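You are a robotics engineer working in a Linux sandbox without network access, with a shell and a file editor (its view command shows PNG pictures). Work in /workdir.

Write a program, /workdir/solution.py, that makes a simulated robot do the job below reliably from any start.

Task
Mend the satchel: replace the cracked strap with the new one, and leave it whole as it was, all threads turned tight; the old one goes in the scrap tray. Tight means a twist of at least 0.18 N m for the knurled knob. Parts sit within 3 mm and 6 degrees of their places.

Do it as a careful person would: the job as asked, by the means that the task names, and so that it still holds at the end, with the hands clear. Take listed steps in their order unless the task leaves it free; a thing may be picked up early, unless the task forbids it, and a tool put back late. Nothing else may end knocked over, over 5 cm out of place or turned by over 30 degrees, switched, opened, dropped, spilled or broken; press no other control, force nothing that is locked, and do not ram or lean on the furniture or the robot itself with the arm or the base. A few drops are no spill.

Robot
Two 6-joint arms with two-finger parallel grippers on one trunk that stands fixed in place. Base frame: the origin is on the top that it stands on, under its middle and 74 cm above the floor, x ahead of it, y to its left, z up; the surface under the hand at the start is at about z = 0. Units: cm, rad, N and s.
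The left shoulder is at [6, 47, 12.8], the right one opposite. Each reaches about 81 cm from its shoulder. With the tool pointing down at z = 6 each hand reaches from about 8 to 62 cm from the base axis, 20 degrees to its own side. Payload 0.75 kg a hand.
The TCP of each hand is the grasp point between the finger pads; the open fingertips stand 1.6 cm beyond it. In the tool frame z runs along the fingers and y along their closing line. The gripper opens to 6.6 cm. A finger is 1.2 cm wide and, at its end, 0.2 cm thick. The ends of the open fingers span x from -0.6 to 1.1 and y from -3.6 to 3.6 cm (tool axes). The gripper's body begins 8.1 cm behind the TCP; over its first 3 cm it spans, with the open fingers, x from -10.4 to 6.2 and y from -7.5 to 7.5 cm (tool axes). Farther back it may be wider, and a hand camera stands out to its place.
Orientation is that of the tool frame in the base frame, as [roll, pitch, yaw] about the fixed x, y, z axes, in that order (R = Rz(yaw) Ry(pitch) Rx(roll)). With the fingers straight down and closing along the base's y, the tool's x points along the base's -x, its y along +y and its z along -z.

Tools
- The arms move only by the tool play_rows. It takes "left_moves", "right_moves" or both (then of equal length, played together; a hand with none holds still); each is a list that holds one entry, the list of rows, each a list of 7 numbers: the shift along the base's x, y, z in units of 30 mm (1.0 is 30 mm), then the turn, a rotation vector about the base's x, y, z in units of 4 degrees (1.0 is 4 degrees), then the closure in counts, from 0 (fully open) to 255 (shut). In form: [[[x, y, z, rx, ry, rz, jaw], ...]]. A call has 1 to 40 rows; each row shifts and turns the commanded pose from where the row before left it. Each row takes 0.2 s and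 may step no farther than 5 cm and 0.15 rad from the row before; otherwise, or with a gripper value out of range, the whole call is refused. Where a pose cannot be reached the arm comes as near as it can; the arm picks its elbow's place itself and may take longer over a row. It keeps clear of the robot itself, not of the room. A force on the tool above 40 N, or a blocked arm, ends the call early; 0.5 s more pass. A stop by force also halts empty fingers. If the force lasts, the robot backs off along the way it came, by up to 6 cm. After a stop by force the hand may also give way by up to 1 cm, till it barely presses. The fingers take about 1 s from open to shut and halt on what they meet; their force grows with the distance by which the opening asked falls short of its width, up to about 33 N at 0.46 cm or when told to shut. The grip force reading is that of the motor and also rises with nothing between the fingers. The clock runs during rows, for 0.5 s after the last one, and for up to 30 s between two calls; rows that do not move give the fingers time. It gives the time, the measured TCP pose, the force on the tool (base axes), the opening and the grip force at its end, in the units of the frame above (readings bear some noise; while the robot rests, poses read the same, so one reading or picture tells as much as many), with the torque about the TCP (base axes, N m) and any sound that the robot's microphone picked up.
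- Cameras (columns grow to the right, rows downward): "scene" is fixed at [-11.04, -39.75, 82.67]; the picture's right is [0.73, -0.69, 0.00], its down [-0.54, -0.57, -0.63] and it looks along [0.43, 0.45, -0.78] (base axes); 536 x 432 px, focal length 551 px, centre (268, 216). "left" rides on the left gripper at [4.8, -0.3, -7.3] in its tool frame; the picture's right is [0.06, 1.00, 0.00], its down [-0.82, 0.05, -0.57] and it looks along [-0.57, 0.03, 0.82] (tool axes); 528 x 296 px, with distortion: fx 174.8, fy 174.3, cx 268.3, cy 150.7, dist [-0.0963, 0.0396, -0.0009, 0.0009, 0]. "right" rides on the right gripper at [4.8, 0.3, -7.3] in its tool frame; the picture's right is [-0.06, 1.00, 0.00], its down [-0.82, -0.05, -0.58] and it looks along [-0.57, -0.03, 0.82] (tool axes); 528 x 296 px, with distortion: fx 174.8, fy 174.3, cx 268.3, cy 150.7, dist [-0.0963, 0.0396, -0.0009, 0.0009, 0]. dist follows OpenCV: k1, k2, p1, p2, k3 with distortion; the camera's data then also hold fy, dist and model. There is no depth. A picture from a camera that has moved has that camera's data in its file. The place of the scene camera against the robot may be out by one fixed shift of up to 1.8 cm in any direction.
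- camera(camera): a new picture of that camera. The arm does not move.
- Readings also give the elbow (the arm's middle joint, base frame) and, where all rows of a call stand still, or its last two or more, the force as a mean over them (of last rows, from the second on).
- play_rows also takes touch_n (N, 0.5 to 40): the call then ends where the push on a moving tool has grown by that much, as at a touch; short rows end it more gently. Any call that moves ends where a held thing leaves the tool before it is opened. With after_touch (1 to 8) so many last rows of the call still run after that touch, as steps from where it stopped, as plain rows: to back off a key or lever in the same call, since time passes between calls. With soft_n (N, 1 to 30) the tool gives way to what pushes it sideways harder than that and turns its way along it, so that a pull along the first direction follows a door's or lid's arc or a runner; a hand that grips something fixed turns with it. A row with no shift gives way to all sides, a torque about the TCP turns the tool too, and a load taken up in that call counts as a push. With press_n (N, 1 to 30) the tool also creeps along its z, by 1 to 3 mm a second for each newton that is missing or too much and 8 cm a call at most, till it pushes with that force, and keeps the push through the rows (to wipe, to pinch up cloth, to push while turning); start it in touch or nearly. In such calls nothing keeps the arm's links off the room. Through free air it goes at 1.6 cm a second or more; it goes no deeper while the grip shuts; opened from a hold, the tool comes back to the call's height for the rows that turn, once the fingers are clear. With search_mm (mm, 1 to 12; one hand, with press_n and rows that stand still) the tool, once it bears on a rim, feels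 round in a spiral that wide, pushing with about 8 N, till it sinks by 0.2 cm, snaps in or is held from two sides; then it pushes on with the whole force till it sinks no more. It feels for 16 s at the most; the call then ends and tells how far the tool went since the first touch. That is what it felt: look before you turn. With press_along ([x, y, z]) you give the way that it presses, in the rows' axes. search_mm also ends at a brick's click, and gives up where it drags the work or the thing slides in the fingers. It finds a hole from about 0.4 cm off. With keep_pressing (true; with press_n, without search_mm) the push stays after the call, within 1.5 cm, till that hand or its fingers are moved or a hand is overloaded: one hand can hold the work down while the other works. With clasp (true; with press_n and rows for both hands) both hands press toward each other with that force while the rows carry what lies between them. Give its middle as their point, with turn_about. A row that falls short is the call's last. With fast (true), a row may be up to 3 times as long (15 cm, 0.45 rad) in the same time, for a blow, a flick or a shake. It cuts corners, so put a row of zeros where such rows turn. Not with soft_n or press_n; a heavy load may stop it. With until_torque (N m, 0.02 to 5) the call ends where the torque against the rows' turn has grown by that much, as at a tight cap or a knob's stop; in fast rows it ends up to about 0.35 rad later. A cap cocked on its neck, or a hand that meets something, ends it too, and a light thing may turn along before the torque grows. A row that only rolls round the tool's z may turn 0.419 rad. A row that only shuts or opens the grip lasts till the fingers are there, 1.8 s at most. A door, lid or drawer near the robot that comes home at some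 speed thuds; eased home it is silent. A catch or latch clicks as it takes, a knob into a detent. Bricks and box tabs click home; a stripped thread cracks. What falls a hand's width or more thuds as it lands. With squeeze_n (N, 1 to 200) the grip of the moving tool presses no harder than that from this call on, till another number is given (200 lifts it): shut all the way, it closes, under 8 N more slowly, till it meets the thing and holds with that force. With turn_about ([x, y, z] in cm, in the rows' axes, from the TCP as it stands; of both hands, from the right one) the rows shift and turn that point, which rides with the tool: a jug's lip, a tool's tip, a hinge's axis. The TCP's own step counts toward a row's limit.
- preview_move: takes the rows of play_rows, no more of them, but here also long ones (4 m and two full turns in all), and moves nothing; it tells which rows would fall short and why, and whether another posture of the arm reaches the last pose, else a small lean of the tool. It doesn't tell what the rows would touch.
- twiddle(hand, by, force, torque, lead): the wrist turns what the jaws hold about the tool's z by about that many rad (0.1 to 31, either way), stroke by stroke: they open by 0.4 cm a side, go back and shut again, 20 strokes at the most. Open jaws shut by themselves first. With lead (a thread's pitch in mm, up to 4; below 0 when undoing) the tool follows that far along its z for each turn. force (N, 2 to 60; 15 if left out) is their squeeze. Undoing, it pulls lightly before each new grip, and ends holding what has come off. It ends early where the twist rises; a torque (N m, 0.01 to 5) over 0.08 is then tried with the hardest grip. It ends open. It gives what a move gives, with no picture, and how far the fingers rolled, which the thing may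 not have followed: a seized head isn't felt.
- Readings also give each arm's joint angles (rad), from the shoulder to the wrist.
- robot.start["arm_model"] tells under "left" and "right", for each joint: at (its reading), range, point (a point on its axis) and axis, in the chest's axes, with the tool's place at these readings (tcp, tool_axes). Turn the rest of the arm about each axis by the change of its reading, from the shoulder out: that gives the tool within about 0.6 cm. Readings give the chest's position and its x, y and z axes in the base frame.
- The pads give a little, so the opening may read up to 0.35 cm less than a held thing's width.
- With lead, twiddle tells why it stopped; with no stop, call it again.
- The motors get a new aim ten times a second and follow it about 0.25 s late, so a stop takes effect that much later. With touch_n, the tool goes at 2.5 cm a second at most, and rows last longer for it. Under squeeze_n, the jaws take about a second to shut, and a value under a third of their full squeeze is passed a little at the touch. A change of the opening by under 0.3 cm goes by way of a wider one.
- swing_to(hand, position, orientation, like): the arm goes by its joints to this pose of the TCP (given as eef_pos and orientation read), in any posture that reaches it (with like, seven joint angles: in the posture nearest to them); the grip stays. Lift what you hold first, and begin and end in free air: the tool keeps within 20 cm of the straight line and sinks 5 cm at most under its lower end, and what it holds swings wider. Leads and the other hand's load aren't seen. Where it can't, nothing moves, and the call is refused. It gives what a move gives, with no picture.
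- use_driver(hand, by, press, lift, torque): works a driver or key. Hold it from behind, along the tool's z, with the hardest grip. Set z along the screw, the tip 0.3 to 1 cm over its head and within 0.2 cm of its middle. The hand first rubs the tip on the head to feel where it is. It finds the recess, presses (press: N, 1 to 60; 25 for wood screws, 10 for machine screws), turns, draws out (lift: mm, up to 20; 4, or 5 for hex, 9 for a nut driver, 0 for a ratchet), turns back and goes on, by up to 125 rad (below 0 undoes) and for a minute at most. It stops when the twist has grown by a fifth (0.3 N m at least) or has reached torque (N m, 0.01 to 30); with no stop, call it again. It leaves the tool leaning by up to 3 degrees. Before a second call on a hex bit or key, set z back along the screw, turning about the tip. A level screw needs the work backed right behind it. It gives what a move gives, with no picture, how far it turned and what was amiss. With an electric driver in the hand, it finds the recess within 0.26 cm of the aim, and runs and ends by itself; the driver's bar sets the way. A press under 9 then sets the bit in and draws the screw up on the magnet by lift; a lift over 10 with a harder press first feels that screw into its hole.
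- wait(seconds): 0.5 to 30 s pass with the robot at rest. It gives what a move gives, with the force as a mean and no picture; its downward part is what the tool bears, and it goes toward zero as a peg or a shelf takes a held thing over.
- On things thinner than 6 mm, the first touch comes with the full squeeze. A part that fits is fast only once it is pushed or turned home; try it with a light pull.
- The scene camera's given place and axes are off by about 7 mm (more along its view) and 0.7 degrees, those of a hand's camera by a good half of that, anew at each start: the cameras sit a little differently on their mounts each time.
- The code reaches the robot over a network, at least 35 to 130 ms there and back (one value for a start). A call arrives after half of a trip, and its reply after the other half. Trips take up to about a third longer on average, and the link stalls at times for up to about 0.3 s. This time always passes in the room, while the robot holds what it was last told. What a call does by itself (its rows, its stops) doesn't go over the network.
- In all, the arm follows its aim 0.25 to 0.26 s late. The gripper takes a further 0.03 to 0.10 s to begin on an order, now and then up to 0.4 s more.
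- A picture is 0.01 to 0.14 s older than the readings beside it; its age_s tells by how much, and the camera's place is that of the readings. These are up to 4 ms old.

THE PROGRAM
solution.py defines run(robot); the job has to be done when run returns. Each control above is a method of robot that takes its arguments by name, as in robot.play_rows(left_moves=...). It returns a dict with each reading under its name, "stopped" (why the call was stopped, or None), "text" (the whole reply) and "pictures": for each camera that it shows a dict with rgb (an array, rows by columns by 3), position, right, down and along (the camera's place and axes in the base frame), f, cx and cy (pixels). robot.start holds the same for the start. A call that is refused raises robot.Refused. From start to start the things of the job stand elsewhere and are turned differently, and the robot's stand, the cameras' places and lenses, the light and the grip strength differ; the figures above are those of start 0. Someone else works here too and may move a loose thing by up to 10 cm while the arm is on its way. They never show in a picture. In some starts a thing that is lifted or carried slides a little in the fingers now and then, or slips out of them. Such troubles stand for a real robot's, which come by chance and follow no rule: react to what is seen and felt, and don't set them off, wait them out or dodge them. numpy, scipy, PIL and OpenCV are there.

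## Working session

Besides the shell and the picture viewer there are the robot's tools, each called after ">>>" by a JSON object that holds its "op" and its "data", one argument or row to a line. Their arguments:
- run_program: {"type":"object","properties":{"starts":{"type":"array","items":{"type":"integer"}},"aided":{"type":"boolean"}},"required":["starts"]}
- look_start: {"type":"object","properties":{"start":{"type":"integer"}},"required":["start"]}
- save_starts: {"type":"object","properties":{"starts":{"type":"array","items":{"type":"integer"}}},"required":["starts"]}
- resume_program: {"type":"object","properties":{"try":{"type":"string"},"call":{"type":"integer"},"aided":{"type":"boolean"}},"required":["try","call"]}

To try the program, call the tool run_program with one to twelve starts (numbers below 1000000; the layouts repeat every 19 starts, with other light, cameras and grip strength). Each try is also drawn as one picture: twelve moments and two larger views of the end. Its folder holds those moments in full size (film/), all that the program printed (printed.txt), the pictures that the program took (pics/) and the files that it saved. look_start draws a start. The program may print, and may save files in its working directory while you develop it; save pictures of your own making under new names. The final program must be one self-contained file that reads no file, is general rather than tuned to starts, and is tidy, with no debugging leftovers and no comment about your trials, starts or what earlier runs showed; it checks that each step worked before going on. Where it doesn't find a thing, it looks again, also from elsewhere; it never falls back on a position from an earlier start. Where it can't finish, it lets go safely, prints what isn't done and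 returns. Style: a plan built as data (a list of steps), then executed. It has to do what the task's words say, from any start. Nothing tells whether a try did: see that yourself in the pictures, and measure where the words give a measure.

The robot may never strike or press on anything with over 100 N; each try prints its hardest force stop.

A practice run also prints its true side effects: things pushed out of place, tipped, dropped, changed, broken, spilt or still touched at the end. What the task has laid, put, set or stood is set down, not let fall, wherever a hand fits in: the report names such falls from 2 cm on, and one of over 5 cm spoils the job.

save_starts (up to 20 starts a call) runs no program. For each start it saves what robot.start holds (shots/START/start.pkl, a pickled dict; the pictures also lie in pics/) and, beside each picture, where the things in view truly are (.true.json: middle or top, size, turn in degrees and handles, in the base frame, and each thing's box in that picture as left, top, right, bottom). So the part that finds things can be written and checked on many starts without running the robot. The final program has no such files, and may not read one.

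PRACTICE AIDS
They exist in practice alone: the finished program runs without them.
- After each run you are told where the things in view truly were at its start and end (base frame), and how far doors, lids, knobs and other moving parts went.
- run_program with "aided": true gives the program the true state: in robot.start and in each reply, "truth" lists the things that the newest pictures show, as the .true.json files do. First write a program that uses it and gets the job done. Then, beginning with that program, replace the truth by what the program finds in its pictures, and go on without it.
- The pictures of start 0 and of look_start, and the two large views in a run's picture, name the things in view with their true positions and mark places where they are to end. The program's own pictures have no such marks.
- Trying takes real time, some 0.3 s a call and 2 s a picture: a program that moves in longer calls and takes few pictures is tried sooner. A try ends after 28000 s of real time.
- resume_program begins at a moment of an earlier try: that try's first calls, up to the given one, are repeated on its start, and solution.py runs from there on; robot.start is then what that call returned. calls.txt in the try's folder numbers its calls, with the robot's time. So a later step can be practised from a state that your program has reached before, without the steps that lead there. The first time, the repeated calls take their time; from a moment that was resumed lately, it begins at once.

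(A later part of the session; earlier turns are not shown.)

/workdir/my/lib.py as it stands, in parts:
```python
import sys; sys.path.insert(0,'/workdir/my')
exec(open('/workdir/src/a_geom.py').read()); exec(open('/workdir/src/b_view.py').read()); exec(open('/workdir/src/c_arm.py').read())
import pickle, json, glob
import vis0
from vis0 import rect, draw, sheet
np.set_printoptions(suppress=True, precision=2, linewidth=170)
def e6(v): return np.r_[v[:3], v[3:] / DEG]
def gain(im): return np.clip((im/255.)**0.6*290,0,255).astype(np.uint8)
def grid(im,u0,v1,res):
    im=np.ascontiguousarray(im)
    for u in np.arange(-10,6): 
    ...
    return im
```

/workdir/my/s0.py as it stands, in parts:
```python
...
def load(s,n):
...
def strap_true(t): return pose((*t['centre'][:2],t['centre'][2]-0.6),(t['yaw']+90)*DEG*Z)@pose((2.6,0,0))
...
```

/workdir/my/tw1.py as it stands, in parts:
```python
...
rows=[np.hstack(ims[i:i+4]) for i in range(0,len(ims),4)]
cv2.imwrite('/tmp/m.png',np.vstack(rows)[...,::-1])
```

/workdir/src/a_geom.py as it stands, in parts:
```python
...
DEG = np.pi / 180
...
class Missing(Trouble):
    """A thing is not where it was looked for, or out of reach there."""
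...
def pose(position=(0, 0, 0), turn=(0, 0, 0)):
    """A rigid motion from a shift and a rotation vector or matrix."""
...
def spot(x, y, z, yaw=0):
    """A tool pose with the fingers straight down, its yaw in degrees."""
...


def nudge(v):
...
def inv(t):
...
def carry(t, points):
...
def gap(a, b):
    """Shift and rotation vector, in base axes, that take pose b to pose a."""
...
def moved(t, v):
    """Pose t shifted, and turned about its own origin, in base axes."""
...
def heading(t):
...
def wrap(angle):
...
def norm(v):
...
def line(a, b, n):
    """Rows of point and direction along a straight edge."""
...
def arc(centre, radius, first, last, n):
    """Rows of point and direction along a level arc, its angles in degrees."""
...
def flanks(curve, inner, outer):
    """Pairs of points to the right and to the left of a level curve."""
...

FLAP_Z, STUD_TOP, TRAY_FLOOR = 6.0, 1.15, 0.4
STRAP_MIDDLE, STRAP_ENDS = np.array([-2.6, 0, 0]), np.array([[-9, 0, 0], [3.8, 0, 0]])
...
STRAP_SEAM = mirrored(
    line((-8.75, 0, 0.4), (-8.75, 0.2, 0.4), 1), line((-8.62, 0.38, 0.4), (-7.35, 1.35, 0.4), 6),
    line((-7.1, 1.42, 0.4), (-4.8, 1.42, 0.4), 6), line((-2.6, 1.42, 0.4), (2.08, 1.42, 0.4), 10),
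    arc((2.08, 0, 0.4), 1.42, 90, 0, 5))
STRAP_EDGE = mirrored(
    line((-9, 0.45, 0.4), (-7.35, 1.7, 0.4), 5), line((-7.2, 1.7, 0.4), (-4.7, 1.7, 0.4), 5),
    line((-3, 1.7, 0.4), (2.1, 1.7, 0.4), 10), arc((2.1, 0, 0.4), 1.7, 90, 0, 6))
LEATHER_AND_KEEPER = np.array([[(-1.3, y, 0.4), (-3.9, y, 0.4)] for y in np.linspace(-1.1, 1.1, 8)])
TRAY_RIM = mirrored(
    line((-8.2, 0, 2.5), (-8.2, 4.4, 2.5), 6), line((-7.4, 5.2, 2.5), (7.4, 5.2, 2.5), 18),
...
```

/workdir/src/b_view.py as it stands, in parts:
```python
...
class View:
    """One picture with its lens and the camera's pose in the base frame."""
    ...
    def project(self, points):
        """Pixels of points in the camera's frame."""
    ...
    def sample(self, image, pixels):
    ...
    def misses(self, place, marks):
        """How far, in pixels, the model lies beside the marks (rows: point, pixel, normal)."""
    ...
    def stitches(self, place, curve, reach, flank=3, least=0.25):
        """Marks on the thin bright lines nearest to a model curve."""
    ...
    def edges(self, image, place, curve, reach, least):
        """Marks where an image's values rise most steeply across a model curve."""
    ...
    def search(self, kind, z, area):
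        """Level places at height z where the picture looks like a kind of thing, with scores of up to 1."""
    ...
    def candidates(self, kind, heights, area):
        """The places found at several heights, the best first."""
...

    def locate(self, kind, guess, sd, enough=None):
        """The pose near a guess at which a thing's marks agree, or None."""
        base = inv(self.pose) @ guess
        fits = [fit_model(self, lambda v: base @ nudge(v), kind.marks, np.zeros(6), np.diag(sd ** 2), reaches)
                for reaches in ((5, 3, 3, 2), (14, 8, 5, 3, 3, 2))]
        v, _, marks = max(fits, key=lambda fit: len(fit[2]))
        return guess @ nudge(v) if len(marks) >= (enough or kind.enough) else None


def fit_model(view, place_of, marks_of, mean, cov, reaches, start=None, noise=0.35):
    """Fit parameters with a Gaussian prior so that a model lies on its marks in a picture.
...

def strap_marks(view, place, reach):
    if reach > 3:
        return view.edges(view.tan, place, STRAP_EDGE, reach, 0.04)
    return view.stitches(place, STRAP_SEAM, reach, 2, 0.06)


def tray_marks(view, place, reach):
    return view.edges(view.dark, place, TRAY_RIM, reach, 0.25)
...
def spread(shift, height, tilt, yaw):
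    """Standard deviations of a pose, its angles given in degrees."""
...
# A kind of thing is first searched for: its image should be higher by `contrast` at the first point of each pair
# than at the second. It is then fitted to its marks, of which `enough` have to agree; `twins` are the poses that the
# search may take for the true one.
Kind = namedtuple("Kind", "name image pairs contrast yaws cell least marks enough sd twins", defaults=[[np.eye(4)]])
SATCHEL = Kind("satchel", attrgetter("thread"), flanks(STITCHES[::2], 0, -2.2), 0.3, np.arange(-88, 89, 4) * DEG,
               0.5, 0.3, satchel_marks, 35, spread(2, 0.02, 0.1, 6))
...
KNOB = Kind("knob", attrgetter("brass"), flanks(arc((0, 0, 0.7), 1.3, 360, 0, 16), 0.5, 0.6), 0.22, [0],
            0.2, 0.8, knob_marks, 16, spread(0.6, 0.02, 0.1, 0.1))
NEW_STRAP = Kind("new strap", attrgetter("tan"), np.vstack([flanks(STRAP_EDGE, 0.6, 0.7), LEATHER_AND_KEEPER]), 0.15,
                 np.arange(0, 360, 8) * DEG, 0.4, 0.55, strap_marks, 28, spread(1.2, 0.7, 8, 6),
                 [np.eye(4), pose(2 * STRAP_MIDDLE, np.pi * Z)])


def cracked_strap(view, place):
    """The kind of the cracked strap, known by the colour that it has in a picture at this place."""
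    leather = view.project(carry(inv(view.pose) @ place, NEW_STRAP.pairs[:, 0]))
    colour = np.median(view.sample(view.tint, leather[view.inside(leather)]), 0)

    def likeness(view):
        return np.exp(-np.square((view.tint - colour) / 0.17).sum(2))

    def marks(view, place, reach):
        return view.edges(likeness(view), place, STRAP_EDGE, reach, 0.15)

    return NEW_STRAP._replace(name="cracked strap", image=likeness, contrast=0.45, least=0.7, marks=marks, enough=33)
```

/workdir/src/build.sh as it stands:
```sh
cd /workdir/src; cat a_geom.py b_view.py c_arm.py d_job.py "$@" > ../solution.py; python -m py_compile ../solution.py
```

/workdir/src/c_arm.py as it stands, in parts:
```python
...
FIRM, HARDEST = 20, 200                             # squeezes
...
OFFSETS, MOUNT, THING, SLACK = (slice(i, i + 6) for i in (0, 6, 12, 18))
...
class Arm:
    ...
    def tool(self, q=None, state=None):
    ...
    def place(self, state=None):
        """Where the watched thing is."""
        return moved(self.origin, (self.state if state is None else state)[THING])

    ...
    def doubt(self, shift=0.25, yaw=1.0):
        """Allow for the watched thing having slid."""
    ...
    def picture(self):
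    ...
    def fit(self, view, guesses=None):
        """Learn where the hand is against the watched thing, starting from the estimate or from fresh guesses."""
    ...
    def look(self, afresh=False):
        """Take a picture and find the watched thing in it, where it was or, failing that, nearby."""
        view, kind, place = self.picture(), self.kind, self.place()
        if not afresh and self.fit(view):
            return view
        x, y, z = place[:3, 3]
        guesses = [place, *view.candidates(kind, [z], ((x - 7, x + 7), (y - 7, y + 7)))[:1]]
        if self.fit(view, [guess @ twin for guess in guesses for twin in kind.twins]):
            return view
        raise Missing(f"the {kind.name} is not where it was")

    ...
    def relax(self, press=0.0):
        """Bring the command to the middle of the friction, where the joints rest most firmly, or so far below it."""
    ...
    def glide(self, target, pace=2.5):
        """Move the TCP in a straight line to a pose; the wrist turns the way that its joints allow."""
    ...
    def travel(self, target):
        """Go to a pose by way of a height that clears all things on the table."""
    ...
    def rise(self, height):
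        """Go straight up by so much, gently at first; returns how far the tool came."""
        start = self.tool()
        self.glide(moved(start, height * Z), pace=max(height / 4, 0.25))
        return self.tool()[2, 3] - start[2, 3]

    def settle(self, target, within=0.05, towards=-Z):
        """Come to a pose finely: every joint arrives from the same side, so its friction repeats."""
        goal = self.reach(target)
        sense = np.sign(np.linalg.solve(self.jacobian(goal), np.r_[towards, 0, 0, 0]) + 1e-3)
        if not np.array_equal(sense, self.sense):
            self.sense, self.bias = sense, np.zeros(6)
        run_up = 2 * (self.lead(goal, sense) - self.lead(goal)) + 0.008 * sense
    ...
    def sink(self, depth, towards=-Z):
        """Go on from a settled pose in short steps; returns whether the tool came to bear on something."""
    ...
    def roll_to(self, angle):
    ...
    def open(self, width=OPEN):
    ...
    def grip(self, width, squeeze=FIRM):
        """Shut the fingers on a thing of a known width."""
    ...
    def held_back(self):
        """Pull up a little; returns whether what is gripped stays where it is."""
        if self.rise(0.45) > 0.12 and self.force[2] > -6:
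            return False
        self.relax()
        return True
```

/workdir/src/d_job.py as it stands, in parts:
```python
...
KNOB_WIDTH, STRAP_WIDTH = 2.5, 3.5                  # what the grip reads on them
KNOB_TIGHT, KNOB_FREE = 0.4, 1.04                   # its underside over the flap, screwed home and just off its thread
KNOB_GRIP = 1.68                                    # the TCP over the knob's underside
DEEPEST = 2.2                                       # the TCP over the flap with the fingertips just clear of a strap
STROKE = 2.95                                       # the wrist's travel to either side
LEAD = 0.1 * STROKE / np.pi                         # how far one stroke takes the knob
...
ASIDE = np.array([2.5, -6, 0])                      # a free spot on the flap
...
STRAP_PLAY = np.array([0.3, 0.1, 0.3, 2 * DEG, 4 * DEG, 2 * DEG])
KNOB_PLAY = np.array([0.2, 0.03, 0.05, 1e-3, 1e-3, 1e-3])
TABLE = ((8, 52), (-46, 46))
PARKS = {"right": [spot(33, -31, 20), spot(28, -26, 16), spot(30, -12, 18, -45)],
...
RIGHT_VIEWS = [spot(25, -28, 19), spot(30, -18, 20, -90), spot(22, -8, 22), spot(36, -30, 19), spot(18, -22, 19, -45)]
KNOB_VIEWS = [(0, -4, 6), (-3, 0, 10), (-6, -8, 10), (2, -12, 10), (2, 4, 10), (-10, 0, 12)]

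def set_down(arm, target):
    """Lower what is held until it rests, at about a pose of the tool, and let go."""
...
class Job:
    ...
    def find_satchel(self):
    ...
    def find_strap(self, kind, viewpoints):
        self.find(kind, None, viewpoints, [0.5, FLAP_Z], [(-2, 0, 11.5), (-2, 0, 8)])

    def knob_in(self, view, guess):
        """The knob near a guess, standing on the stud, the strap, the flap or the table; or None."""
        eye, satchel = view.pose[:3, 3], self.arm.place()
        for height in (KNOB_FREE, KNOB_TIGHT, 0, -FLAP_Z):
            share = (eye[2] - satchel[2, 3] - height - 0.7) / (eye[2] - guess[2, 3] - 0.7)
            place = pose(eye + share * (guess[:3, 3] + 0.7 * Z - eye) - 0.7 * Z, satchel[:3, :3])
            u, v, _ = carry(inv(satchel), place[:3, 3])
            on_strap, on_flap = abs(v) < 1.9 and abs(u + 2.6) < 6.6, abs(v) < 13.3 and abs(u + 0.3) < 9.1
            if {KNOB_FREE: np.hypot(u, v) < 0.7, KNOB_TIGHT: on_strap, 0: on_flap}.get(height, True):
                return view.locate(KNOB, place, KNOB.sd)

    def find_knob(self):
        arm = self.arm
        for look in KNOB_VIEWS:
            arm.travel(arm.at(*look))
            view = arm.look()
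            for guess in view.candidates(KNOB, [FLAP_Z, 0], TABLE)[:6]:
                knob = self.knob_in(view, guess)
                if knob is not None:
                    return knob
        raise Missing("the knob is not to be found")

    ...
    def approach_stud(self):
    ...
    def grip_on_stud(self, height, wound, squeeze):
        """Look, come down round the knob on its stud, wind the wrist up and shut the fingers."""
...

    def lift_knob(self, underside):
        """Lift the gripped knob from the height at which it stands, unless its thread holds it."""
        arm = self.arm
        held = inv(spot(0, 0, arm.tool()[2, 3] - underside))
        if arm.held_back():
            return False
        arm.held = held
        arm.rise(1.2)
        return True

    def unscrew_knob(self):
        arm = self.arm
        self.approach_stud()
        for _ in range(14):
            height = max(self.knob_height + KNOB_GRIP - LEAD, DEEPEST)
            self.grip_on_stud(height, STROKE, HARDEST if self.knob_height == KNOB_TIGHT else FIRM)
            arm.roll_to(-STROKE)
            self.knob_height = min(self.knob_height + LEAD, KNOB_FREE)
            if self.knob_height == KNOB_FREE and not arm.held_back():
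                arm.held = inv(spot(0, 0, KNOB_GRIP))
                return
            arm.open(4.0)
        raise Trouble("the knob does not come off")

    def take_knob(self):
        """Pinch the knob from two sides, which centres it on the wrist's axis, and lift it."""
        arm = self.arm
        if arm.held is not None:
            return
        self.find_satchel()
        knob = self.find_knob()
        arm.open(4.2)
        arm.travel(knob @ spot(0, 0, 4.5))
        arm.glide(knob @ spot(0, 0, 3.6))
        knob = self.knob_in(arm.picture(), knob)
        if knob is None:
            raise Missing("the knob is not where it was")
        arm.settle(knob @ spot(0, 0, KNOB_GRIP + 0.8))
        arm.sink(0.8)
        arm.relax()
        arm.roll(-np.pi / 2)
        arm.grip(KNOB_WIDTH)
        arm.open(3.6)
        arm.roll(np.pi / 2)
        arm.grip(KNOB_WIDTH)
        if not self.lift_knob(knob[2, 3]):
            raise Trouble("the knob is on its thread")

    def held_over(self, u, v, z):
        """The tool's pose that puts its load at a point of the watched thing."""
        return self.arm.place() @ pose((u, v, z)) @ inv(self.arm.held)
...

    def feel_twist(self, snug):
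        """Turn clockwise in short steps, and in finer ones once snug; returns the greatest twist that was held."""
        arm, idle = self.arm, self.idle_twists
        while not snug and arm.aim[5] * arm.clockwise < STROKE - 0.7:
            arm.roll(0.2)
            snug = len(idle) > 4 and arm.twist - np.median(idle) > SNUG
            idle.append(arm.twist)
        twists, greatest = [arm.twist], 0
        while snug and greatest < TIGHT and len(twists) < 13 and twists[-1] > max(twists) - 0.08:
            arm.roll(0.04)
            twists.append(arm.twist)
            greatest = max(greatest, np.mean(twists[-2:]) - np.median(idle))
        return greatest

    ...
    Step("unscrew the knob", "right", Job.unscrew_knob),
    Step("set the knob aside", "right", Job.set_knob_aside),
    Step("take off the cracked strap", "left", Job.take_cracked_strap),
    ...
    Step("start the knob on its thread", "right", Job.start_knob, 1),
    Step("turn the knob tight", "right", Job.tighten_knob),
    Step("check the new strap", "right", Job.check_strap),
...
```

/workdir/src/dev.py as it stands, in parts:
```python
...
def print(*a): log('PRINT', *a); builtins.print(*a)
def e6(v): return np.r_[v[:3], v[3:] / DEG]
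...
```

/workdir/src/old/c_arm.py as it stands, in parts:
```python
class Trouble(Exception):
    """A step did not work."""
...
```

```bash
cd /workdir/my && ls ../runs/020_start19 | head -30; cat s0.py | head -40; cat > tw3.py <<'EOF'
from lib import *
files='026_start14/p23 026_start14/p24 026_start14/p25 026_start5/p26 026_start5/p27 026_start5/p28 027_start0/p34 027_start38/p33 027_start38/p34 027_start42/p27 027_start42/p28'.split()
ims=[]
for n in files:
    d=pickle.load(open(f'/workdir/runs/{n}.pkl','rb'))
    v=View(d['pic']); v.pose=d['cam']
    p=v.locate(NEW_STRAP,d['place'],NEW_STRAP.sd)
    if p is None: print(n,None); continue
    T=inv(v.pose)@p
    U,V=np.meshgrid(np.arange(-10,5,0.025),np.arange(2.2,-2.2,-0.025))
    px=v.project(carry(T,np.stack([U,V,U*0+0.4],-1)))
    a=grid(v.sample(v.rgb,px).astype(np.uint8),-10,2.2,0.025)
    b=v.sample(v.tan,px); b=np.clip(b*500,0,255).astype(np.uint8)[...,None].repeat(3,2)
    cv2.putText(a,n+' eye u %.1f'%(inv(T)[0,3]),(5,170),0,0.45,(0,0,255))
    ims.append(np.hstack([a,grid(b,-10,2.2,0.025)]))
cv2.imwrite('/tmp/m.png',np.vstack(ims[:9])[...,::-1])
EOF
python tw3.py
```

```text
calls.txt
film
film.png
l0.pkl
l0.png
l1.pkl
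l1.png
l2.pkl
l2.png
l3.pkl
l3.png
log.txt
lpark.pkl
lpark.png
n0.pkl
n0.png
n1.pkl
n1.png
n2.pkl
n2.png
pics
printed.txt
r0.pkl
r0.png
r1.pkl
r1.png
r2.pkl
r2.png
r3.pkl
r3.png
exec(open('/workdir/my/lib.py').read())
import time,re
def load(s,n):
    f=glob.glob(f'/workdir/runs/02[01]_start{s}/{n}.pkl')[0]; d=pickle.load(open(f,'rb')); v=View(d['pic']); v.pose=d['cam']
    T=eval(open(f.replace(n+'.pkl','log.txt')).readline()); T.update(d['truth']); return v,T,d
def strap_true(t): return pose((*t['centre'][:2],t['centre'][2]-0.6),(t['yaw']+90)*DEG*Z)@pose((2.6,0,0))
def sat_true(k): return pose((*k['centre'][:2],6),(k['yaw']+90)*DEG*Z)@pose((-3,0,0))
def tray_true(t): return pose((*t['centre'][:2],0),(t['yaw']+90)*DEG*Z)
```

View /tmp/m.png

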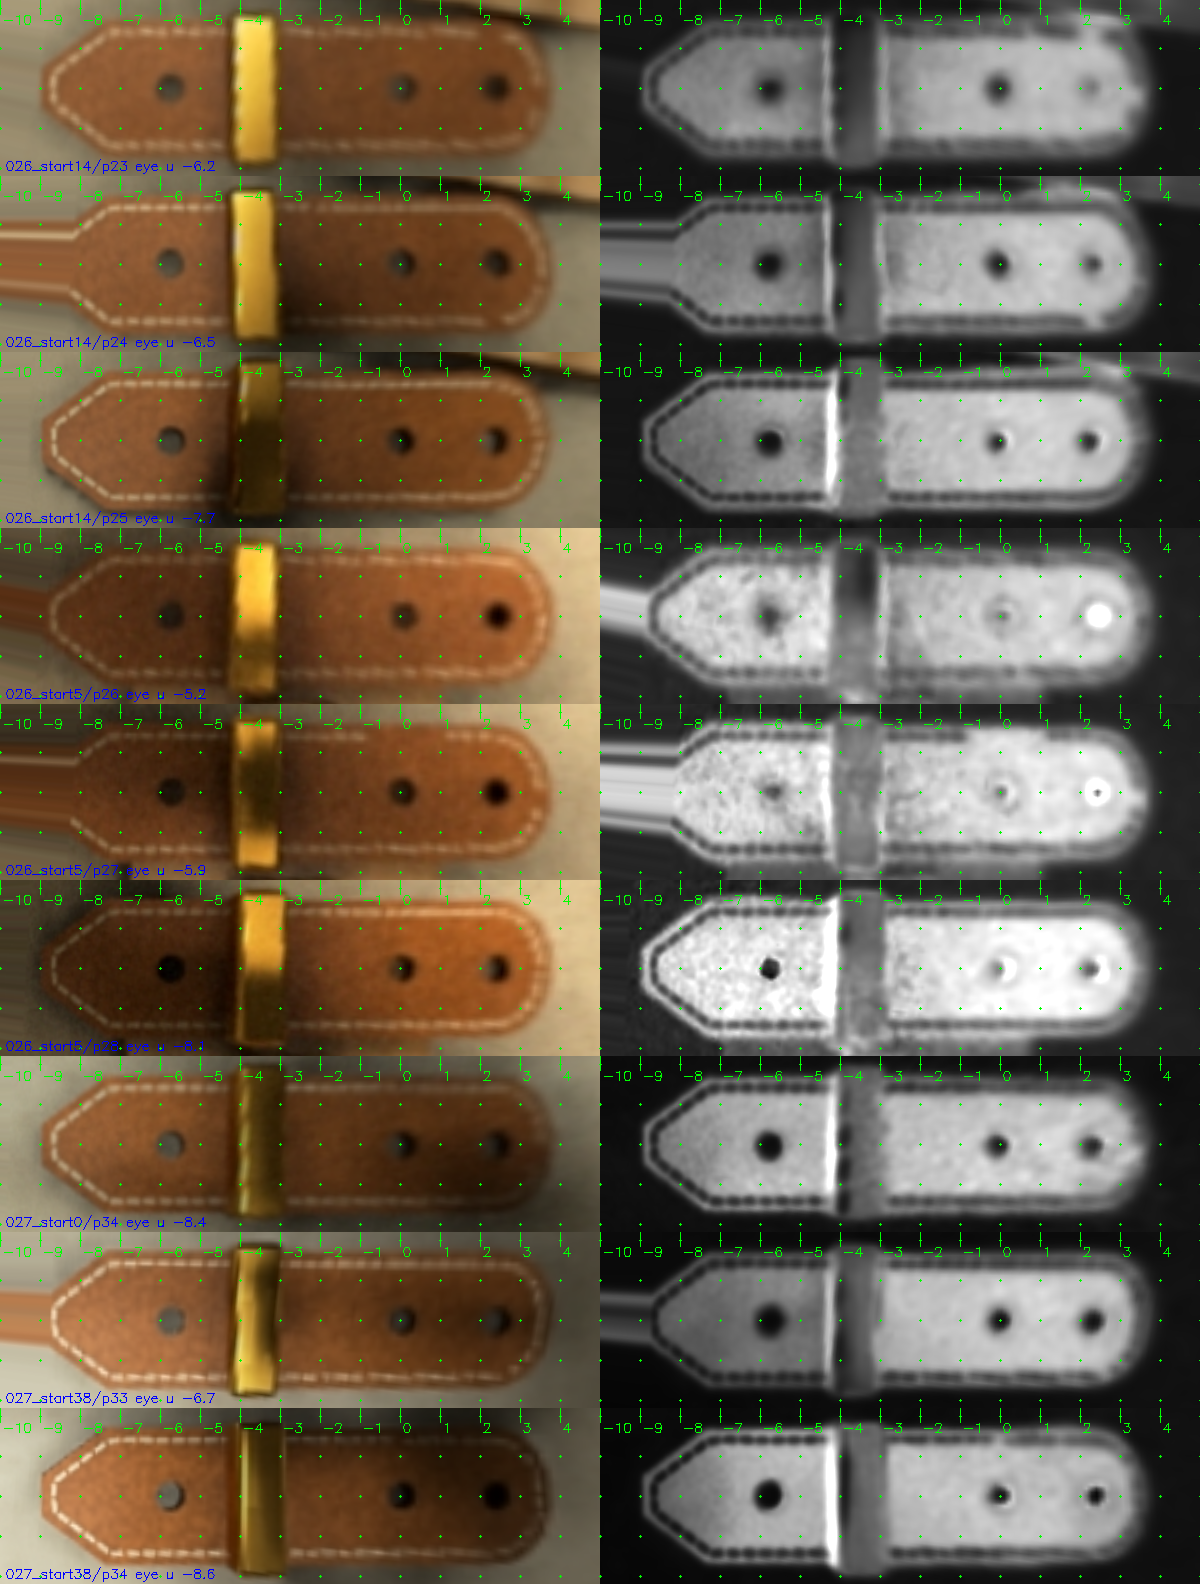

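```bash
cd /workdir/src && python - <<'EOF'
import re
s=open('a_geom.py').read()
s=s.replace('''    line((-3, 1.7, 0.4), (2.1, 1.7, 0.4), 10), arc((2.1, 0, 0.4), 1.7, 90, 0, 6))
LEATHER_AND_KEEPER = np.array([[(-1.3, y, 0.4), (-3.9, y, 0.4)] for y in np.linspace(-1.1, 1.1, 8)])
''','''    line((-3, 1.7, 0.4), (2.1, 1.7, 0.4), 10), arc((2.1, 0, 0.4), 1.7, 90, 0, 6),
    line((-4.12, 1.2, 0.5), (-4.12, 0, 0.5), 4), line((-3.12, 0, 0.5), (-3.12, 1.2, 0.5), 4))
''')
s=s.replace("FLAP_Z, STUD_TOP, TRAY_FLOOR = 6.0, 1.15, 0.4","FLAP_Z, TRAY_FLOOR = 6.0, 0.4")
open('a_geom.py','w').write(s)
s=open('b_view.py').read()
s=s.replace('''def strap_marks(view, place, reach):
    if reach > 3:
        return view.edges(view.tan, place, STRAP_EDGE, reach, 0.04)
    return view.stitches(place, STRAP_SEAM, reach, 2, 0.06)
''','''def strap_marks(view, place, reach):
    return view.edges(view.tan, place, STRAP_EDGE, reach, 0.04)


def seam_marks(view, place, reach):
    return strap_marks(view, place, reach) if reach > 3 else view.stitches(place, STRAP_SEAM, reach, 2, 0.06)
''')
s=s.replace('''np.vstack([flanks(STRAP_EDGE, 0.6, 0.7), LEATHER_AND_KEEPER]), 0.15,
                 np.arange(0, 360, 8) * DEG, 0.4, 0.55, strap_marks, 28, spread(1.2, 0.7, 8, 6),
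                 [np.eye(4), pose(2 * STRAP_MIDDLE, np.pi * Z)])
''','''flanks(STRAP_EDGE, 0.6, 0.6), 0.15, np.arange(0, 360, 8) * DEG,
                 0.4, 0.55, strap_marks, 40, spread(1.2, 0.7, 8, 6), [np.eye(4), pose(2 * STRAP_MIDDLE, np.pi * Z)])
NEAR_STRAP = NEW_STRAP._replace(marks=seam_marks, enough=28)
''')
open('b_view.py','w').write(s)
EOF
cd ../my && cat > tw4.py <<'EOF'
exec(open('s0.py').read())
def best(v,kind,g):
    base=inv(v.pose)@g
    fits=[fit_model(v,lambda w: base@nudge(w),kind.marks,np.zeros(6),np.diag(kind.sd**2),r) for r in [(8,5,3,3),(18,12,8,5,3,3)]]
    p,_,m=max(fits,key=lambda f:len(f[2])); return len(m), g@nudge(p)
L=[]
for s in range(19,38):
    for n in ('n0','n1','n2'):
        try: v,T,d=load(s,n)
        except Exception: continue
        t=[t for k,t in T.items() if k.startswith('new')][0]
        L.append((f'{s}/{n}',v,strap_true(t)))
for f in '026_start14/p23 026_start14/p24 026_start14/p25 026_start5/p26 026_start5/p27 026_start5/p28 027_start0/p27 027_start0/p28 027_start0/p29 027_start0/p32 027_start0/p33 027_start0/p34 027_start38/p32 027_start38/p33 027_start38/p34 027_start42/p26 027_start42/p27 027_start42/p28 027_start5/p26 027_start5/p27 027_start5/p28'.split():
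    d=pickle.load(open(f'/workdir/runs/{f}.pkl','rb')); v=View(d['pic']); v.pose=d['cam']; p=d['place']
    if f.startswith('027_start0'): p=strap_true(dict(centre=(19,-7.1,0.6),yaw=-171))
    L.append((f,v,p))
for name,v,p in L:
    x,y,z=p[:3,3]
    h=sorted(v.search(NEW_STRAP,z,((x-7,x+7),(y-7,y+7))),key=lambda h:-h[0])
    if not h: print(name,'none', (inv(p)@v.pose)[:3,3]); continue
    g=h[0][1]; flip=abs(wrap(heading(g)-heading(p)))>1.5
    if flip: g=g@NEW_STRAP.twins[1]
    a,pa=best(v,NEW_STRAP,g); b,_=best(v,NEW_STRAP,g@NEW_STRAP.twins[1]); c,pc=best(v,NEAR_STRAP,pa)
    print(name,'h %.0f'%(v.pose[2,3]-z),'score %.2f'%h[0][0],'FLIP' if flip else '',a,b,'seam',c,e6(gap(inv(pc)@pa@pose((-3.55,0,0)),pose((-3.55,0,0)))))
EOF
python tw4.py
```

```text
19/n0 h 20 score 0.86  57 35 seam 39 [ 0.24 -0.18 -1.98 28.63 -6.98  2.49]
19/n1 h 15 score 0.85  59 40 seam 28 [ 0.07  0.17 -0.8  -1.45  3.05  3.21]
19/n2 h 12 score 0.66  44 30 seam 42 [ 0.05  0.2  -0.22  7.73  1.   -0.51]
20/n0 h 21 score 0.71  54 34 seam 49 [  0.1    0.19  -1.57 -27.82  -2.65  -1.1 ]
20/n1 h 16 score 0.69  53 38 seam 48 [  0.16   0.11  -1.07 -27.96  -3.58  -1.79]
20/n2 h 13 score 0.88  48 43 seam 32 [ 0.18  0.   -0.46 18.75  8.07 -6.45]
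21/n0 h 20 score 0.92  56 32 seam 52 [ 0.21 -0.14 -1.65 28.02 -1.99  0.56]
21/n1 h 15 score 0.95  51 41 seam 44 [ 0.22 -0.09 -1.32 18.54 -7.24  4.51]
21/n2 h 11 score 0.99  50 38 seam 37 [ 0.47 -0.42 -1.32 17.23 -3.21  1.35]
22/n0 h 21 score 0.87  42 34 seam 48 [  0.1    0.39  -1.88 -19.25  -6.24  -1.72]
22/n1 h 16 score 0.86  57 42 seam 56 [-0.07 -0.42 -1.09  9.8  -4.08  1.21]
22/n2 h 12 score 0.92  52 33 seam 54 [  0.21  -0.23  -0.6  -11.88  -0.12  -0.19]
23/n0 h 21 score 0.76  64 39 seam 53 [ 0.27 -0.09 -1.88 28.69 -4.55  1.52]
23/n1 h 16 score 0.91  61 36 seam 42 [  0.17   0.28  -0.38 -12.34   5.84   1.09]
23/n2 h 13 score 0.80  54 42 seam 49 [  0.14   0.27  -0.39 -12.72   0.49   0.24]
24/n0 h 21 score 0.85  52 42 seam 47 [  0.     0.31  -0.84 -17.58   1.57   0.15]
24/n1 h 16 score 0.80  56 35 seam 34 [  0.71   0.31  -0.69 -14.     2.48   0.31]
24/n2 h 13 score 0.93  47 33 seam 37 [ 0.32  0.32  0.39 25.46 11.09 -7.01]
25/n0 h 20 score 0.70  55 39 seam 56 [-0.12 -0.13 -1.54 29.37 -2.67  1.42]
25/n1 h 15 score 0.72  53 38 seam 29 [ 0.4   0.05 -0.49 21.87  8.39 -5.39]
25/n2 h 11 score 0.89  46 38 seam 48 [ -0.06   0.01   0.38 -18.47   2.67   2.71]
26/n0 h 20 score 0.90  52 37 seam 46 [ 0.55 -0.32 -1.7  23.93 -4.8   2.35]
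26/n1 h 15 score 0.84  46 37 seam 48 [ 0.06 -0.27 -0.23 12.81  2.93 -1.  ]
26/n2 h 13 score 0.82  45 38 seam 27 [ 0.01  0.17 -0.71  0.05  2.72  3.01]
27/n0 h 21 score 0.61  58 32 seam 49 [ 0.27 -0.36 -2.09 24.2  -6.11  2.85]
27/n1 h 16 score 0.61  56 35 seam 32 [ 0.14 -0.11 -0.76 11.43  4.51 -4.02]
27/n2 h 12 score 0.66  50 37 seam 26 [ 0.14  0.36 -0.08  3.88  7.36 -6.79]
28/n0 h 21 score 0.95  58 32 seam 40 [  0.24   0.44  -1.86 -22.12  -2.98  -1.85]
28/n1 h 17 score 0.92  53 41 seam 50 [ 0.2  -0.26 -0.94 22.54 -4.28  2.34]
28/n2 h 13 score 0.98  50 38 seam 47 [  0.19  -0.22  -0.5  -16.66  -0.73   0.09]
29/n0 h 19 score 0.86  52 28 seam 43 [  0.19   0.01  -0.72 -29.63  -4.78  -2.37]
29/n1 h 15 score 0.83  51 34 seam 43 [  0.06  -0.27  -0.25 -19.01  -1.91  -0.79]
29/n2 h 12 score 0.96  49 26 seam 54 [  0.01   0.01   0.28 -15.16   1.09  -0.05]
30/n0 h 20 score 0.81  51 34 seam 28 [  0.59  -0.29  -1.98  27.17 -10.67   4.69]
30/n1 h 16 score 0.86  53 36 seam 23 [ 0.18  0.13 -0.39  5.52 -1.32  0.82]
30/n2 none [-5.78  7.94 13.27]
31/n0 h 19 score 0.66  40 36 seam 24 [  1.34   0.44  -2.45 -22.65  -6.78  -2.69]
31/n1 h 14 score 0.74  44 31 seam 30 [ 0.67  0.4  -0.69 -8.9   0.9   0.44]
31/n2 h 12 score 0.82  46 41 seam 13 [-0.16 -0.23  0.07  2.12  3.93  0.13]
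32/n0 h 20 score 0.92  50 29 seam 47 [  0.2    0.51  -1.78 -18.58  -5.39  -2.19]
32/n1 h 16 score 0.88  56 34 seam 49 [  0.15   0.31  -1.18 -20.99  -2.49  -1.36]
32/n2 h 12 score 0.94  47 38 seam 29 [ 0.16  0.07 -0.37 11.62  6.69 -5.16]
33/n0 h 20 score 0.85  59 33 seam 38 [  0.01   0.14  -0.35 -22.26   8.55   1.56]
33/n1 h 15 score 0.78  51 29 seam 36 [ -0.16   0.2   -0.48 -16.93   0.69   0.41]
33/n2 h 12 score 0.85  52 40 seam 54 [ 0.13 -0.26 -0.52 13.3   0.62 -0.34]
34/n0 h 20 score 0.77  57 42 seam 35 [  0.24   0.39  -2.02 -22.94  -7.74  -3.47]
34/n1 h 16 score 0.85  57 35 seam 37 [  0.04   0.32  -0.55 -13.38   3.58   0.47]
34/n2 h 12 score 0.88  46 31 seam 25 [ 0.03  0.24 -0.31 -1.18  3.68 -4.1 ]
35/n0 h 20 score 0.89  61 40 seam 54 [  0.05   0.34  -0.77 -12.65   1.1    0.14]
35/n1 h 15 score 0.89  61 42 seam 55 [  0.08   0.25  -0.6  -15.43   1.72   0.4 ]
35/n2 h 12 score 0.94  46 45 seam 29 [ 0.25 -0.37 -0.92  2.88  1.18 -1.49]
36/n0 h 20 score 0.89  55 29 seam 43 [ 0.05  0.47 -0.81 -8.28  0.36  0.07]
36/n1 h 15 score 0.88  40 25 seam 34 [ 0.55 -0.02 -0.42 11.67  0.79 -4.08]
36/n2 h 12 score 0.97  49 37 seam 54 [  0.22  -0.03  -0.66 -30.14  -1.82  -0.52]
37/n0 h 20 score 0.92  53 39 seam 42 [ 0.34 -0.41 -1.74 24.09 -1.53  0.51]
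37/n1 h 15 score 0.85  47 43 seam 25 [ 0.   -0.03 -0.63 -4.03 -0.92  0.79]
37/n2 h 12 score 0.87  49 38 seam 26 [-0.02  0.21 -0.43 -5.4   0.53 -0.64]
026_start14/p23 h 19 score 0.87  58 40 seam 52 [ 0.18 -0.09 -1.23 29.54 -4.61  2.01]
026_start14/p24 h 15 score 0.80  56 33 seam 44 [ 0.07 -0.4  -0.8   9.39 -0.56  0.07]
026_start14/p25 h 12 score 0.83  50 36 seam 52 [  0.13  -0.23  -0.31 -14.95   1.44   0.71]
026_start5/p26 h 19 score 0.89  57 42 seam 50 [ 0.11 -0.16 -1.48 27.51 -2.14  0.86]
026_start5/p27 h 15 score 0.86  49 37 seam 43 [ 0.02  0.14 -0.98 13.47 -0.39 -0.17]
026_start5/p28 h 12 score 0.94  56 38 seam 50 [  0.15   0.26  -0.43 -13.93   1.5    0.62]
027_start0/p27 h 20 score 0.95  44 27 seam 28 [ -0.41   0.34  -1.34 -22.08  -0.54  -0.29]
027_start0/p28 h 16 score 0.89  52 39 seam 25 [ 0.08 -0.04 -0.59  2.79  0.86 -1.34]
027_start0/p29 h 11 score 0.88  39 32 seam 46 [ 0.07  0.01  0.17 -9.79 -7.15 -3.19]
027_start0/p32 h 20 score 0.92  58 39 seam 38 [ 0.18 -0.34 -1.8  24.9  -5.2   2.63]
027_start0/p33 h 16 score 0.87  52 30 seam 26 [ 0.08 -0.22 -0.85  5.97  0.99 -1.53]
027_start0/p34 h 12 score 0.96  51 40 seam 38 [  0.31  -0.12  -0.81 -12.13  -1.99  -0.65]
027_start38/p32 h 20 score 0.83  64 39 seam 48 [ 0.09 -0.26 -1.61 25.61 -5.16  2.14]
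027_start38/p33 h 16 score 0.85  57 40 seam 51 [  0.1    0.35  -0.9  -12.42  -0.35  -0.24]
027_start38/p34 h 12 score 0.99  48 37 seam 32 [ 0.2   0.16 -0.41 13.28  2.76 -0.07]
027_start42/p26 h 18 score 0.83  65 40 seam 55 [  0.05   0.35  -0.8  -11.06   1.37   0.1 ]
027_start42/p27 h 15 score 0.90  58 43 seam 46 [  0.07   0.27  -0.48 -14.75   2.8    0.49]
027_start42/p28 h 11 score 0.94  52 38 seam 47 [  0.13   0.25  -0.37 -15.59  -0.78   0.07]
027_start5/p26 h 19 score 0.92  58 42 seam 33 [-0.54  0.27 -0.71 19.52 -5.71  1.26]
027_start5/p27 h 15 score 0.84  49 35 seam 44 [  0.02   0.31  -0.57 -13.25   0.29   0.1 ]
027_start5/p28 h 12 score 0.96  48 32 seam 26 [ 0.22  0.65  0.31  3.92  6.1  -5.17]
```

```bash
cd /workdir/my && cat > tw5.py <<'EOF'
src=open('tw4.py').read().split('for name,v,p in L:')[0]
exec(src)
KEEP=STRAP_EDGE[np.abs(STRAP_EDGE[:,2]-0.5)<1e-6]
for name,v,p in L: v.tanc=cv2.morphologyEx(v.tan,cv2.MORPH_CLOSE,np.ones((5,5)))
def mk(closed,keeper,outline=False):
    def marks(view,place,reach):
        im=view.tanc if closed else view.tan
        if reach>3: return view.edges(im,place,STRAP_EDGE,reach,0.04)
        m=view.stitches(place,STRAP_SEAM,reach,2,0.06)
        if outline: return np.vstack([m,view.edges(im,place,STRAP_EDGE,reach,0.04)])
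        return np.vstack([m,view.edges(im,place,KEEP,reach,0.04)]) if keeper else m
    return marks
G=[]
for name,v,p in L:
    x,y,z=p[:3,3]
    h=sorted(v.search(NEW_STRAP,z,((x-7,x+7),(y-7,y+7))),key=lambda h:-h[0])
    if h: G.append((name,v,p,h[0][1]))
for label,kw,roll in [('open seam r8',(0,0),8),('open seam r2',(0,0),2),('closed seam r2',(1,0),2),('open +keeper r2',(0,1),2),('closed +keeper r2',(1,1),2),('closed +keeper r1',(1,1),1),('closed all r2',(1,1,1),2)]:
    kind=NEW_STRAP._replace(marks=mk(*kw),sd=np.array([1.2,1.2,0.7,roll*DEG,6*DEG,6*DEG]))
    R=[]
    for name,v,p,g in G:
        n,q=best(v,kind,g); sm=v.stitches(inv(v.pose)@q,STRAP_SEAM,3,2,0.06); ns=(np.abs(v.misses(inv(v.pose)@q,sm))<1.2).sum()
        R.append(np.r_[n,ns,e6(gap(inv(g)@q,np.eye(4)))])
    R=np.array(R)
    print(label,'n pct',np.percentile(R[:,0],[0,5,25,50]),'seam',np.percentile(R[:,1],[0,5,25,50]),'mean',R[:,2:].mean(0),'sd',R[:,2:].std(0), [G[i][0] for i in np.argsort(R[:,1])[:4]])
EOF
python tw5.py
```

```text
open seam r8 n pct [25.  34.4 44.  49. ] seam [25.  35.2 45.  49. ] mean [-0.09  0.01 -0.05  0.64 -1.    0.82] sd [0.24 0.17 0.22 5.42 3.1  2.71] ['31/n0', '30/n0', '37/n2', '027_start0/p27']
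open seam r2 n pct [23.  37.6 45.  49. ] seam [23.  36.8 45.  48. ] mean [-0.08  0.01 -0.08  0.12 -1.22  0.84] sd [0.22 0.16 0.24 1.27 3.41 2.66] ['31/n0', '30/n0', '027_start0/p27', '31/n1']
closed seam r2 n pct [25.  36.2 45.  49. ] seam [24.  36.2 45.  49. ] mean [-0.1   0.01 -0.07  0.12 -1.43  0.85] sd [0.23 0.16 0.23 1.45 3.27 2.67] ['31/n0', '30/n0', '027_start0/p27', '33/n1']
open +keeper r2 n pct [36. 50. 56. 60.] seam [24.  37.8 44.  49. ] mean [-0.11  0.01 -0.02  0.1  -1.63  0.86] sd [0.21 0.16 0.24 1.7  3.86 2.68] ['31/n0', '027_start0/p27', '30/n0', '31/n1']
closed +keeper r2 n pct [36.  48.8 56.  60. ] seam [24.  37.8 45.  49. ] mean [-0.1   0.   -0.   -0.   -1.84  0.85] sd [0.2  0.16 0.25 1.95 3.95 2.68] ['31/n0', '027_start0/p27', '30/n0', '31/n1']
closed +keeper r1 n pct [36.  48.8 56.  60. ] seam [25.  37.8 45.  49. ] mean [-0.1   0.   -0.    0.02 -1.83  0.86] sd [0.2  0.16 0.25 0.64 3.96 2.66] ['31/n0', '027_start0/p27', '30/n0', '31/n1']
closed all r2 n pct [34.  47.6 81.  92. ] seam [ 6.  15.8 35.  44. ] mean [-0.07 -0.01 -0.5  -0.12  0.65  0.7 ] sd [0.26 0.18 0.55 1.98 4.48 2.66] ['19/n0', '28/n1', '027_start0/p32', '37/n2']
```

```bash
cd /workdir/src && python - <<'EOF'
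def sub(f, *pairs):
    s=open(f).read()
    for a,b in zip(pairs[::2],pairs[1::2]):
        assert s.count(a)==1,(f,a,s.count(a))
        s=s.replace(a,b)
    open(f,'w').write(s)
sub('b_view.py','''def strap_marks(view, place, reach):
    return view.edges(view.tan, place, STRAP_EDGE, reach, 0.04)


def seam_marks(view, place, reach):
    return strap_marks(view, place, reach) if reach > 3 else view.stitches(place, STRAP_SEAM, reach, 2, 0.06)
''','''def strap_marks(view, place, reach):
    if reach > 3:
        return view.edges(view.tan, place, STRAP_EDGE, reach, 0.04)
    return view.stitches(place, STRAP_SEAM, reach, 2, 0.06)
''','''0.4, 0.55, strap_marks, 40, spread(1.2, 0.7, 8, 6), [np.eye(4), pose(2 * STRAP_MIDDLE, np.pi * Z)])
NEAR_STRAP = NEW_STRAP._replace(marks=seam_marks, enough=28)
''','''0.4, 0.55, strap_marks, 24, np.array([1.2, 1.2, 0.7, 2 * DEG, 6 * DEG, 6 * DEG]))
''','''of which `enough` have to agree; `twins` are the poses that the
# search may take for the true one.
Kind = namedtuple("Kind", "name image pairs contrast yaws cell least marks enough sd twins", defaults=[[np.eye(4)]])
''','''of which `enough` have to agree.
Kind = namedtuple("Kind", "name image pairs contrast yaws cell least marks enough sd")
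''',"marks=marks, enough=33)","marks=marks, enough=40)",
'''    def locate(self, kind, guess, sd, enough=None):''','''    def locate(self, kind, guess, sd):''',
'''len(marks) >= (enough or kind.enough)''','''len(marks) >= kind.enough''')
sub('c_arm.py','''        return moved(self.origin, (self.state if state is None else state)[THING])''',
'''        return self.origin @ nudge((self.state if state is None else state)[THING])''',
'''        guesses = [place, *view.candidates(kind, [z], ((x - 7, x + 7), (y - 7, y + 7)))[:1]]
        if self.fit(view, [guess @ twin for guess in guesses for twin in kind.twins]):
''','''        if self.fit(view, [place, *view.candidates(kind, [z], ((x - 7, x + 7), (y - 7, y + 7)))[:1]]):
''','''        if self.rise(0.45) > 0.12 and self.force[2] > -6:
            return False
        self.relax()
        return True
''','''        start = self.tool()
        for height in (0.45, 0.7, 1.0):
            self.glide(moved(start, height * Z), pace=0.25)
            if self.force[2] < -6:
                break
            if self.tool()[2, 3] > start[2, 3] + 0.3:
                return False
        self.relax()
        return True
''')
s=open('d_job.py').read()
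a=s.index('    def knob_in('); b=s.index('    def find_knob(')
s=s[:a]+'''    def knob_in(self, view, guess):
        """The knob near a guess, standing on the stud, the strap, the flap or the table; or None."""
        eye, satchel = view.pose[:3, 3], self.arm.place()
        for height in (KNOB_FREE, KNOB_TIGHT, 0, -FLAP_Z):
            share = (eye[2] - satchel[2, 3] - height - 0.7) / (eye[2] - guess[2, 3] - 0.7)
            place = pose(eye + share * (guess[:3, 3] + 0.7 * Z - eye) - 0.7 * Z, satchel[:3, :3])
            u, v, _ = carry(inv(satchel), place[:3, 3])
            on_strap, on_flap = abs(v) < 1.9 and abs(u + 2.6) < 6.6, abs(v) < 13.3 and abs(u + 0.3) < 9.1
            if {KNOB_FREE: np.hypot(u, v) < ON_STUD, KNOB_TIGHT: on_strap, 0: on_flap}.get(height, not on_flap):
                knob = view.locate(KNOB, place, KNOB.sd)
                if knob is not None:
                    return knob
        return None

'''+s[b:]
a=s.index('    def lift_knob('); b=s.index('    def feel_twist(')
s=s[:a]+'''    def unscrew_knob(self):
        """Turn the knob off stroke by stroke, till it comes up with a light pull."""
        arm = self.arm
        if self.knob_height == KNOB_FREE:
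            self.take_knob()
        if arm.held is not None:
            return
        self.approach_stud()
        for _ in range(14):
            height = max(self.knob_height + KNOB_GRIP - LEAD, DEEPEST)
            self.grip_on_stud(height, STROKE, HARDEST if self.knob_height == KNOB_TIGHT else FIRM)
            arm.roll_to(-STROKE)
            self.knob_height = min(self.knob_height + LEAD, KNOB_FREE)
            if self.knob_height == KNOB_FREE and not arm.held_back():
                arm.held = inv(spot(0, 0, KNOB_GRIP))
                return
            arm.open(4.0)
        raise Trouble("the knob does not come off")

    def take_knob(self):
        """Lift the knob unless it stands on its stud; a pinch from two sides centres it on the wrist's axis."""
        arm = self.arm
        if arm.held is not None:
            return
        self.find_satchel()
        knob = self.find_knob()
        if norm(gap(knob, arm.place())[:2]) < ON_STUD:
            return
        arm.open(4.2)
        arm.travel(knob @ spot(0, 0, 4.5))
        arm.glide(knob @ spot(0, 0, 3.6))
        knob = self.knob_in(arm.picture(), knob)
        if knob is None:
            raise Missing("the knob is not where it was")
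        arm.settle(knob @ spot(0, 0, KNOB_GRIP + 0.8))
        arm.sink(0.8)
        arm.relax()
        arm.roll(-np.pi / 2)
        arm.grip(KNOB_WIDTH)
        arm.open(3.6)
        arm.roll(np.pi / 2)
        arm.grip(KNOB_WIDTH)
        arm.held = inv(spot(0, 0, arm.tool()[2, 3] - knob[2, 3]))
        arm.rise(1.2)

    def held_over(self, u, v, z):
        """The tool's pose that puts its load at a point of the watched thing."""
        return self.arm.place() @ pose((u, v, z)) @ inv(self.arm.held)

    def held_height(self):
        return (inv(self.arm.place()) @ self.arm.tool() @ self.arm.held)[2, 3]

    def carry_knob(self, u, v):
        arm = self.arm
        arm.rise(max(KNOB_CARRIED - self.held_height(), 0.5))
        arm.glide(self.held_over(u, v, KNOB_CARRIED))
        arm.doubt()
        arm.look()

    def set_knob_aside(self):
        arm = self.arm
        self.carry_knob(0, -3)
        arm.glide(self.held_over(*ASIDE[:2], KNOB_CARRIED))
        set_down(arm, self.held_over(*ASIDE))
        if norm(carry(inv(arm.place()), self.find_knob()[:3, 3]) - ASIDE) > 2:
            raise Trouble("the knob is not where it was set down")

    def start_knob(self):
        """Seat the knob on its stud, turn it on a little and try it with a light pull."""
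        arm = self.arm
        if arm.held is None:
            return
        self.carry_knob(0, 0)
        arm.settle(self.held_over(0, 0, 1.7), 0.04)
        arm.sink(1.7)
        arm.relax(press=0.2)
        arm.roll_to(STROKE)
        if not arm.held_back():
            self.set_knob_aside()
            raise Trouble("the knob has not taken on its thread")
        arm.open(4.0)

'''+s[b:]
s=s.replace('''KNOB_GRIP = 1.68  ''','''KNOB_CARRIED = 2.0                                  # its underside over the flap, clear of the stud
ON_STUD = 0.7                                       # nearer to the stud's axis it can stand nowhere else
KNOB_GRIP = 1.68  ''')
s=s.replace('KNOB_PLAY = np.array([0.2, 0.03, 0.05, 1e-3, 1e-3, 1e-3])\n','')
s=s.replace('KNOB_VIEWS = [(0, -4, 6),','KNOB_VIEWS = [(1.5, -6, 6),')
s=s.replace('[(-2, 0, 11.5), (-2, 0, 8)])','[(-3, 0, 11.5), (-3.3, 0, 8)])')
s=s.replace('Job.set_knob_aside),','Job.set_knob_aside, 1),').replace('Job.tighten_knob),','Job.tighten_knob, 2),')
open('d_job.py','w').write(s)
EOF
cd ../my && cat os2.py | head -40
```

```text
exec(open('/workdir/my/lib.py').read())
import sys
def true_pose(t): return pose((*t['centre'][:2],t['centre'][2]-0.6),(t['yaw']+90)*DEG*Z)@pose((2.6,0,0))
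ims=[]
for run in sys.argv[1:]:
  T={}; K=None
  for f in sorted(glob.glob(f'/workdir/runs/{run}/p*.pkl')):
    d=pickle.load(open(f,'rb')); T.update(d['truth'])
    if d['side']!='left': continue
    v=View(d['pic']); v.pose=d['cam']
    if K is None:
        if d['kind']=='satchel' and d['width']<5.5: K=cracked_strap(v,d['place'])
        else: continue
    t=true_pose(T['cracked strap'])
    hits=sorted([h for z in (t[2,3],) for h in v.search(K,z,((10,50),(-14,44)))],key=lambda h:-h[0])
    out=[]
    for s,p in hits[:3]:
      for tw in K.twins:
        g=p@tw; base=inv(v.pose)@g
        fv,_,m=fit_model(v,lambda w:base@nudge(w),K.marks,np.zeros(6),np.diag(K.sd**2),(14,8,5,3,3))
        out.append(f'{s:.2f}/{len(m)} {e6(gap(g@nudge(fv),t)).round(1)}')
    print(f[-18:-4],*out)
    ims.append(np.hstack([d['pic']['rgb'][...,::-1],np.repeat((K.image(v)*255).astype(np.uint8)[...,None],3,2)]))
cv2.imwrite('/workdir/my/a.png',np.vstack([np.hstack(ims[i:i+2]) for i in range(0,len(ims)-1,2)]))
```

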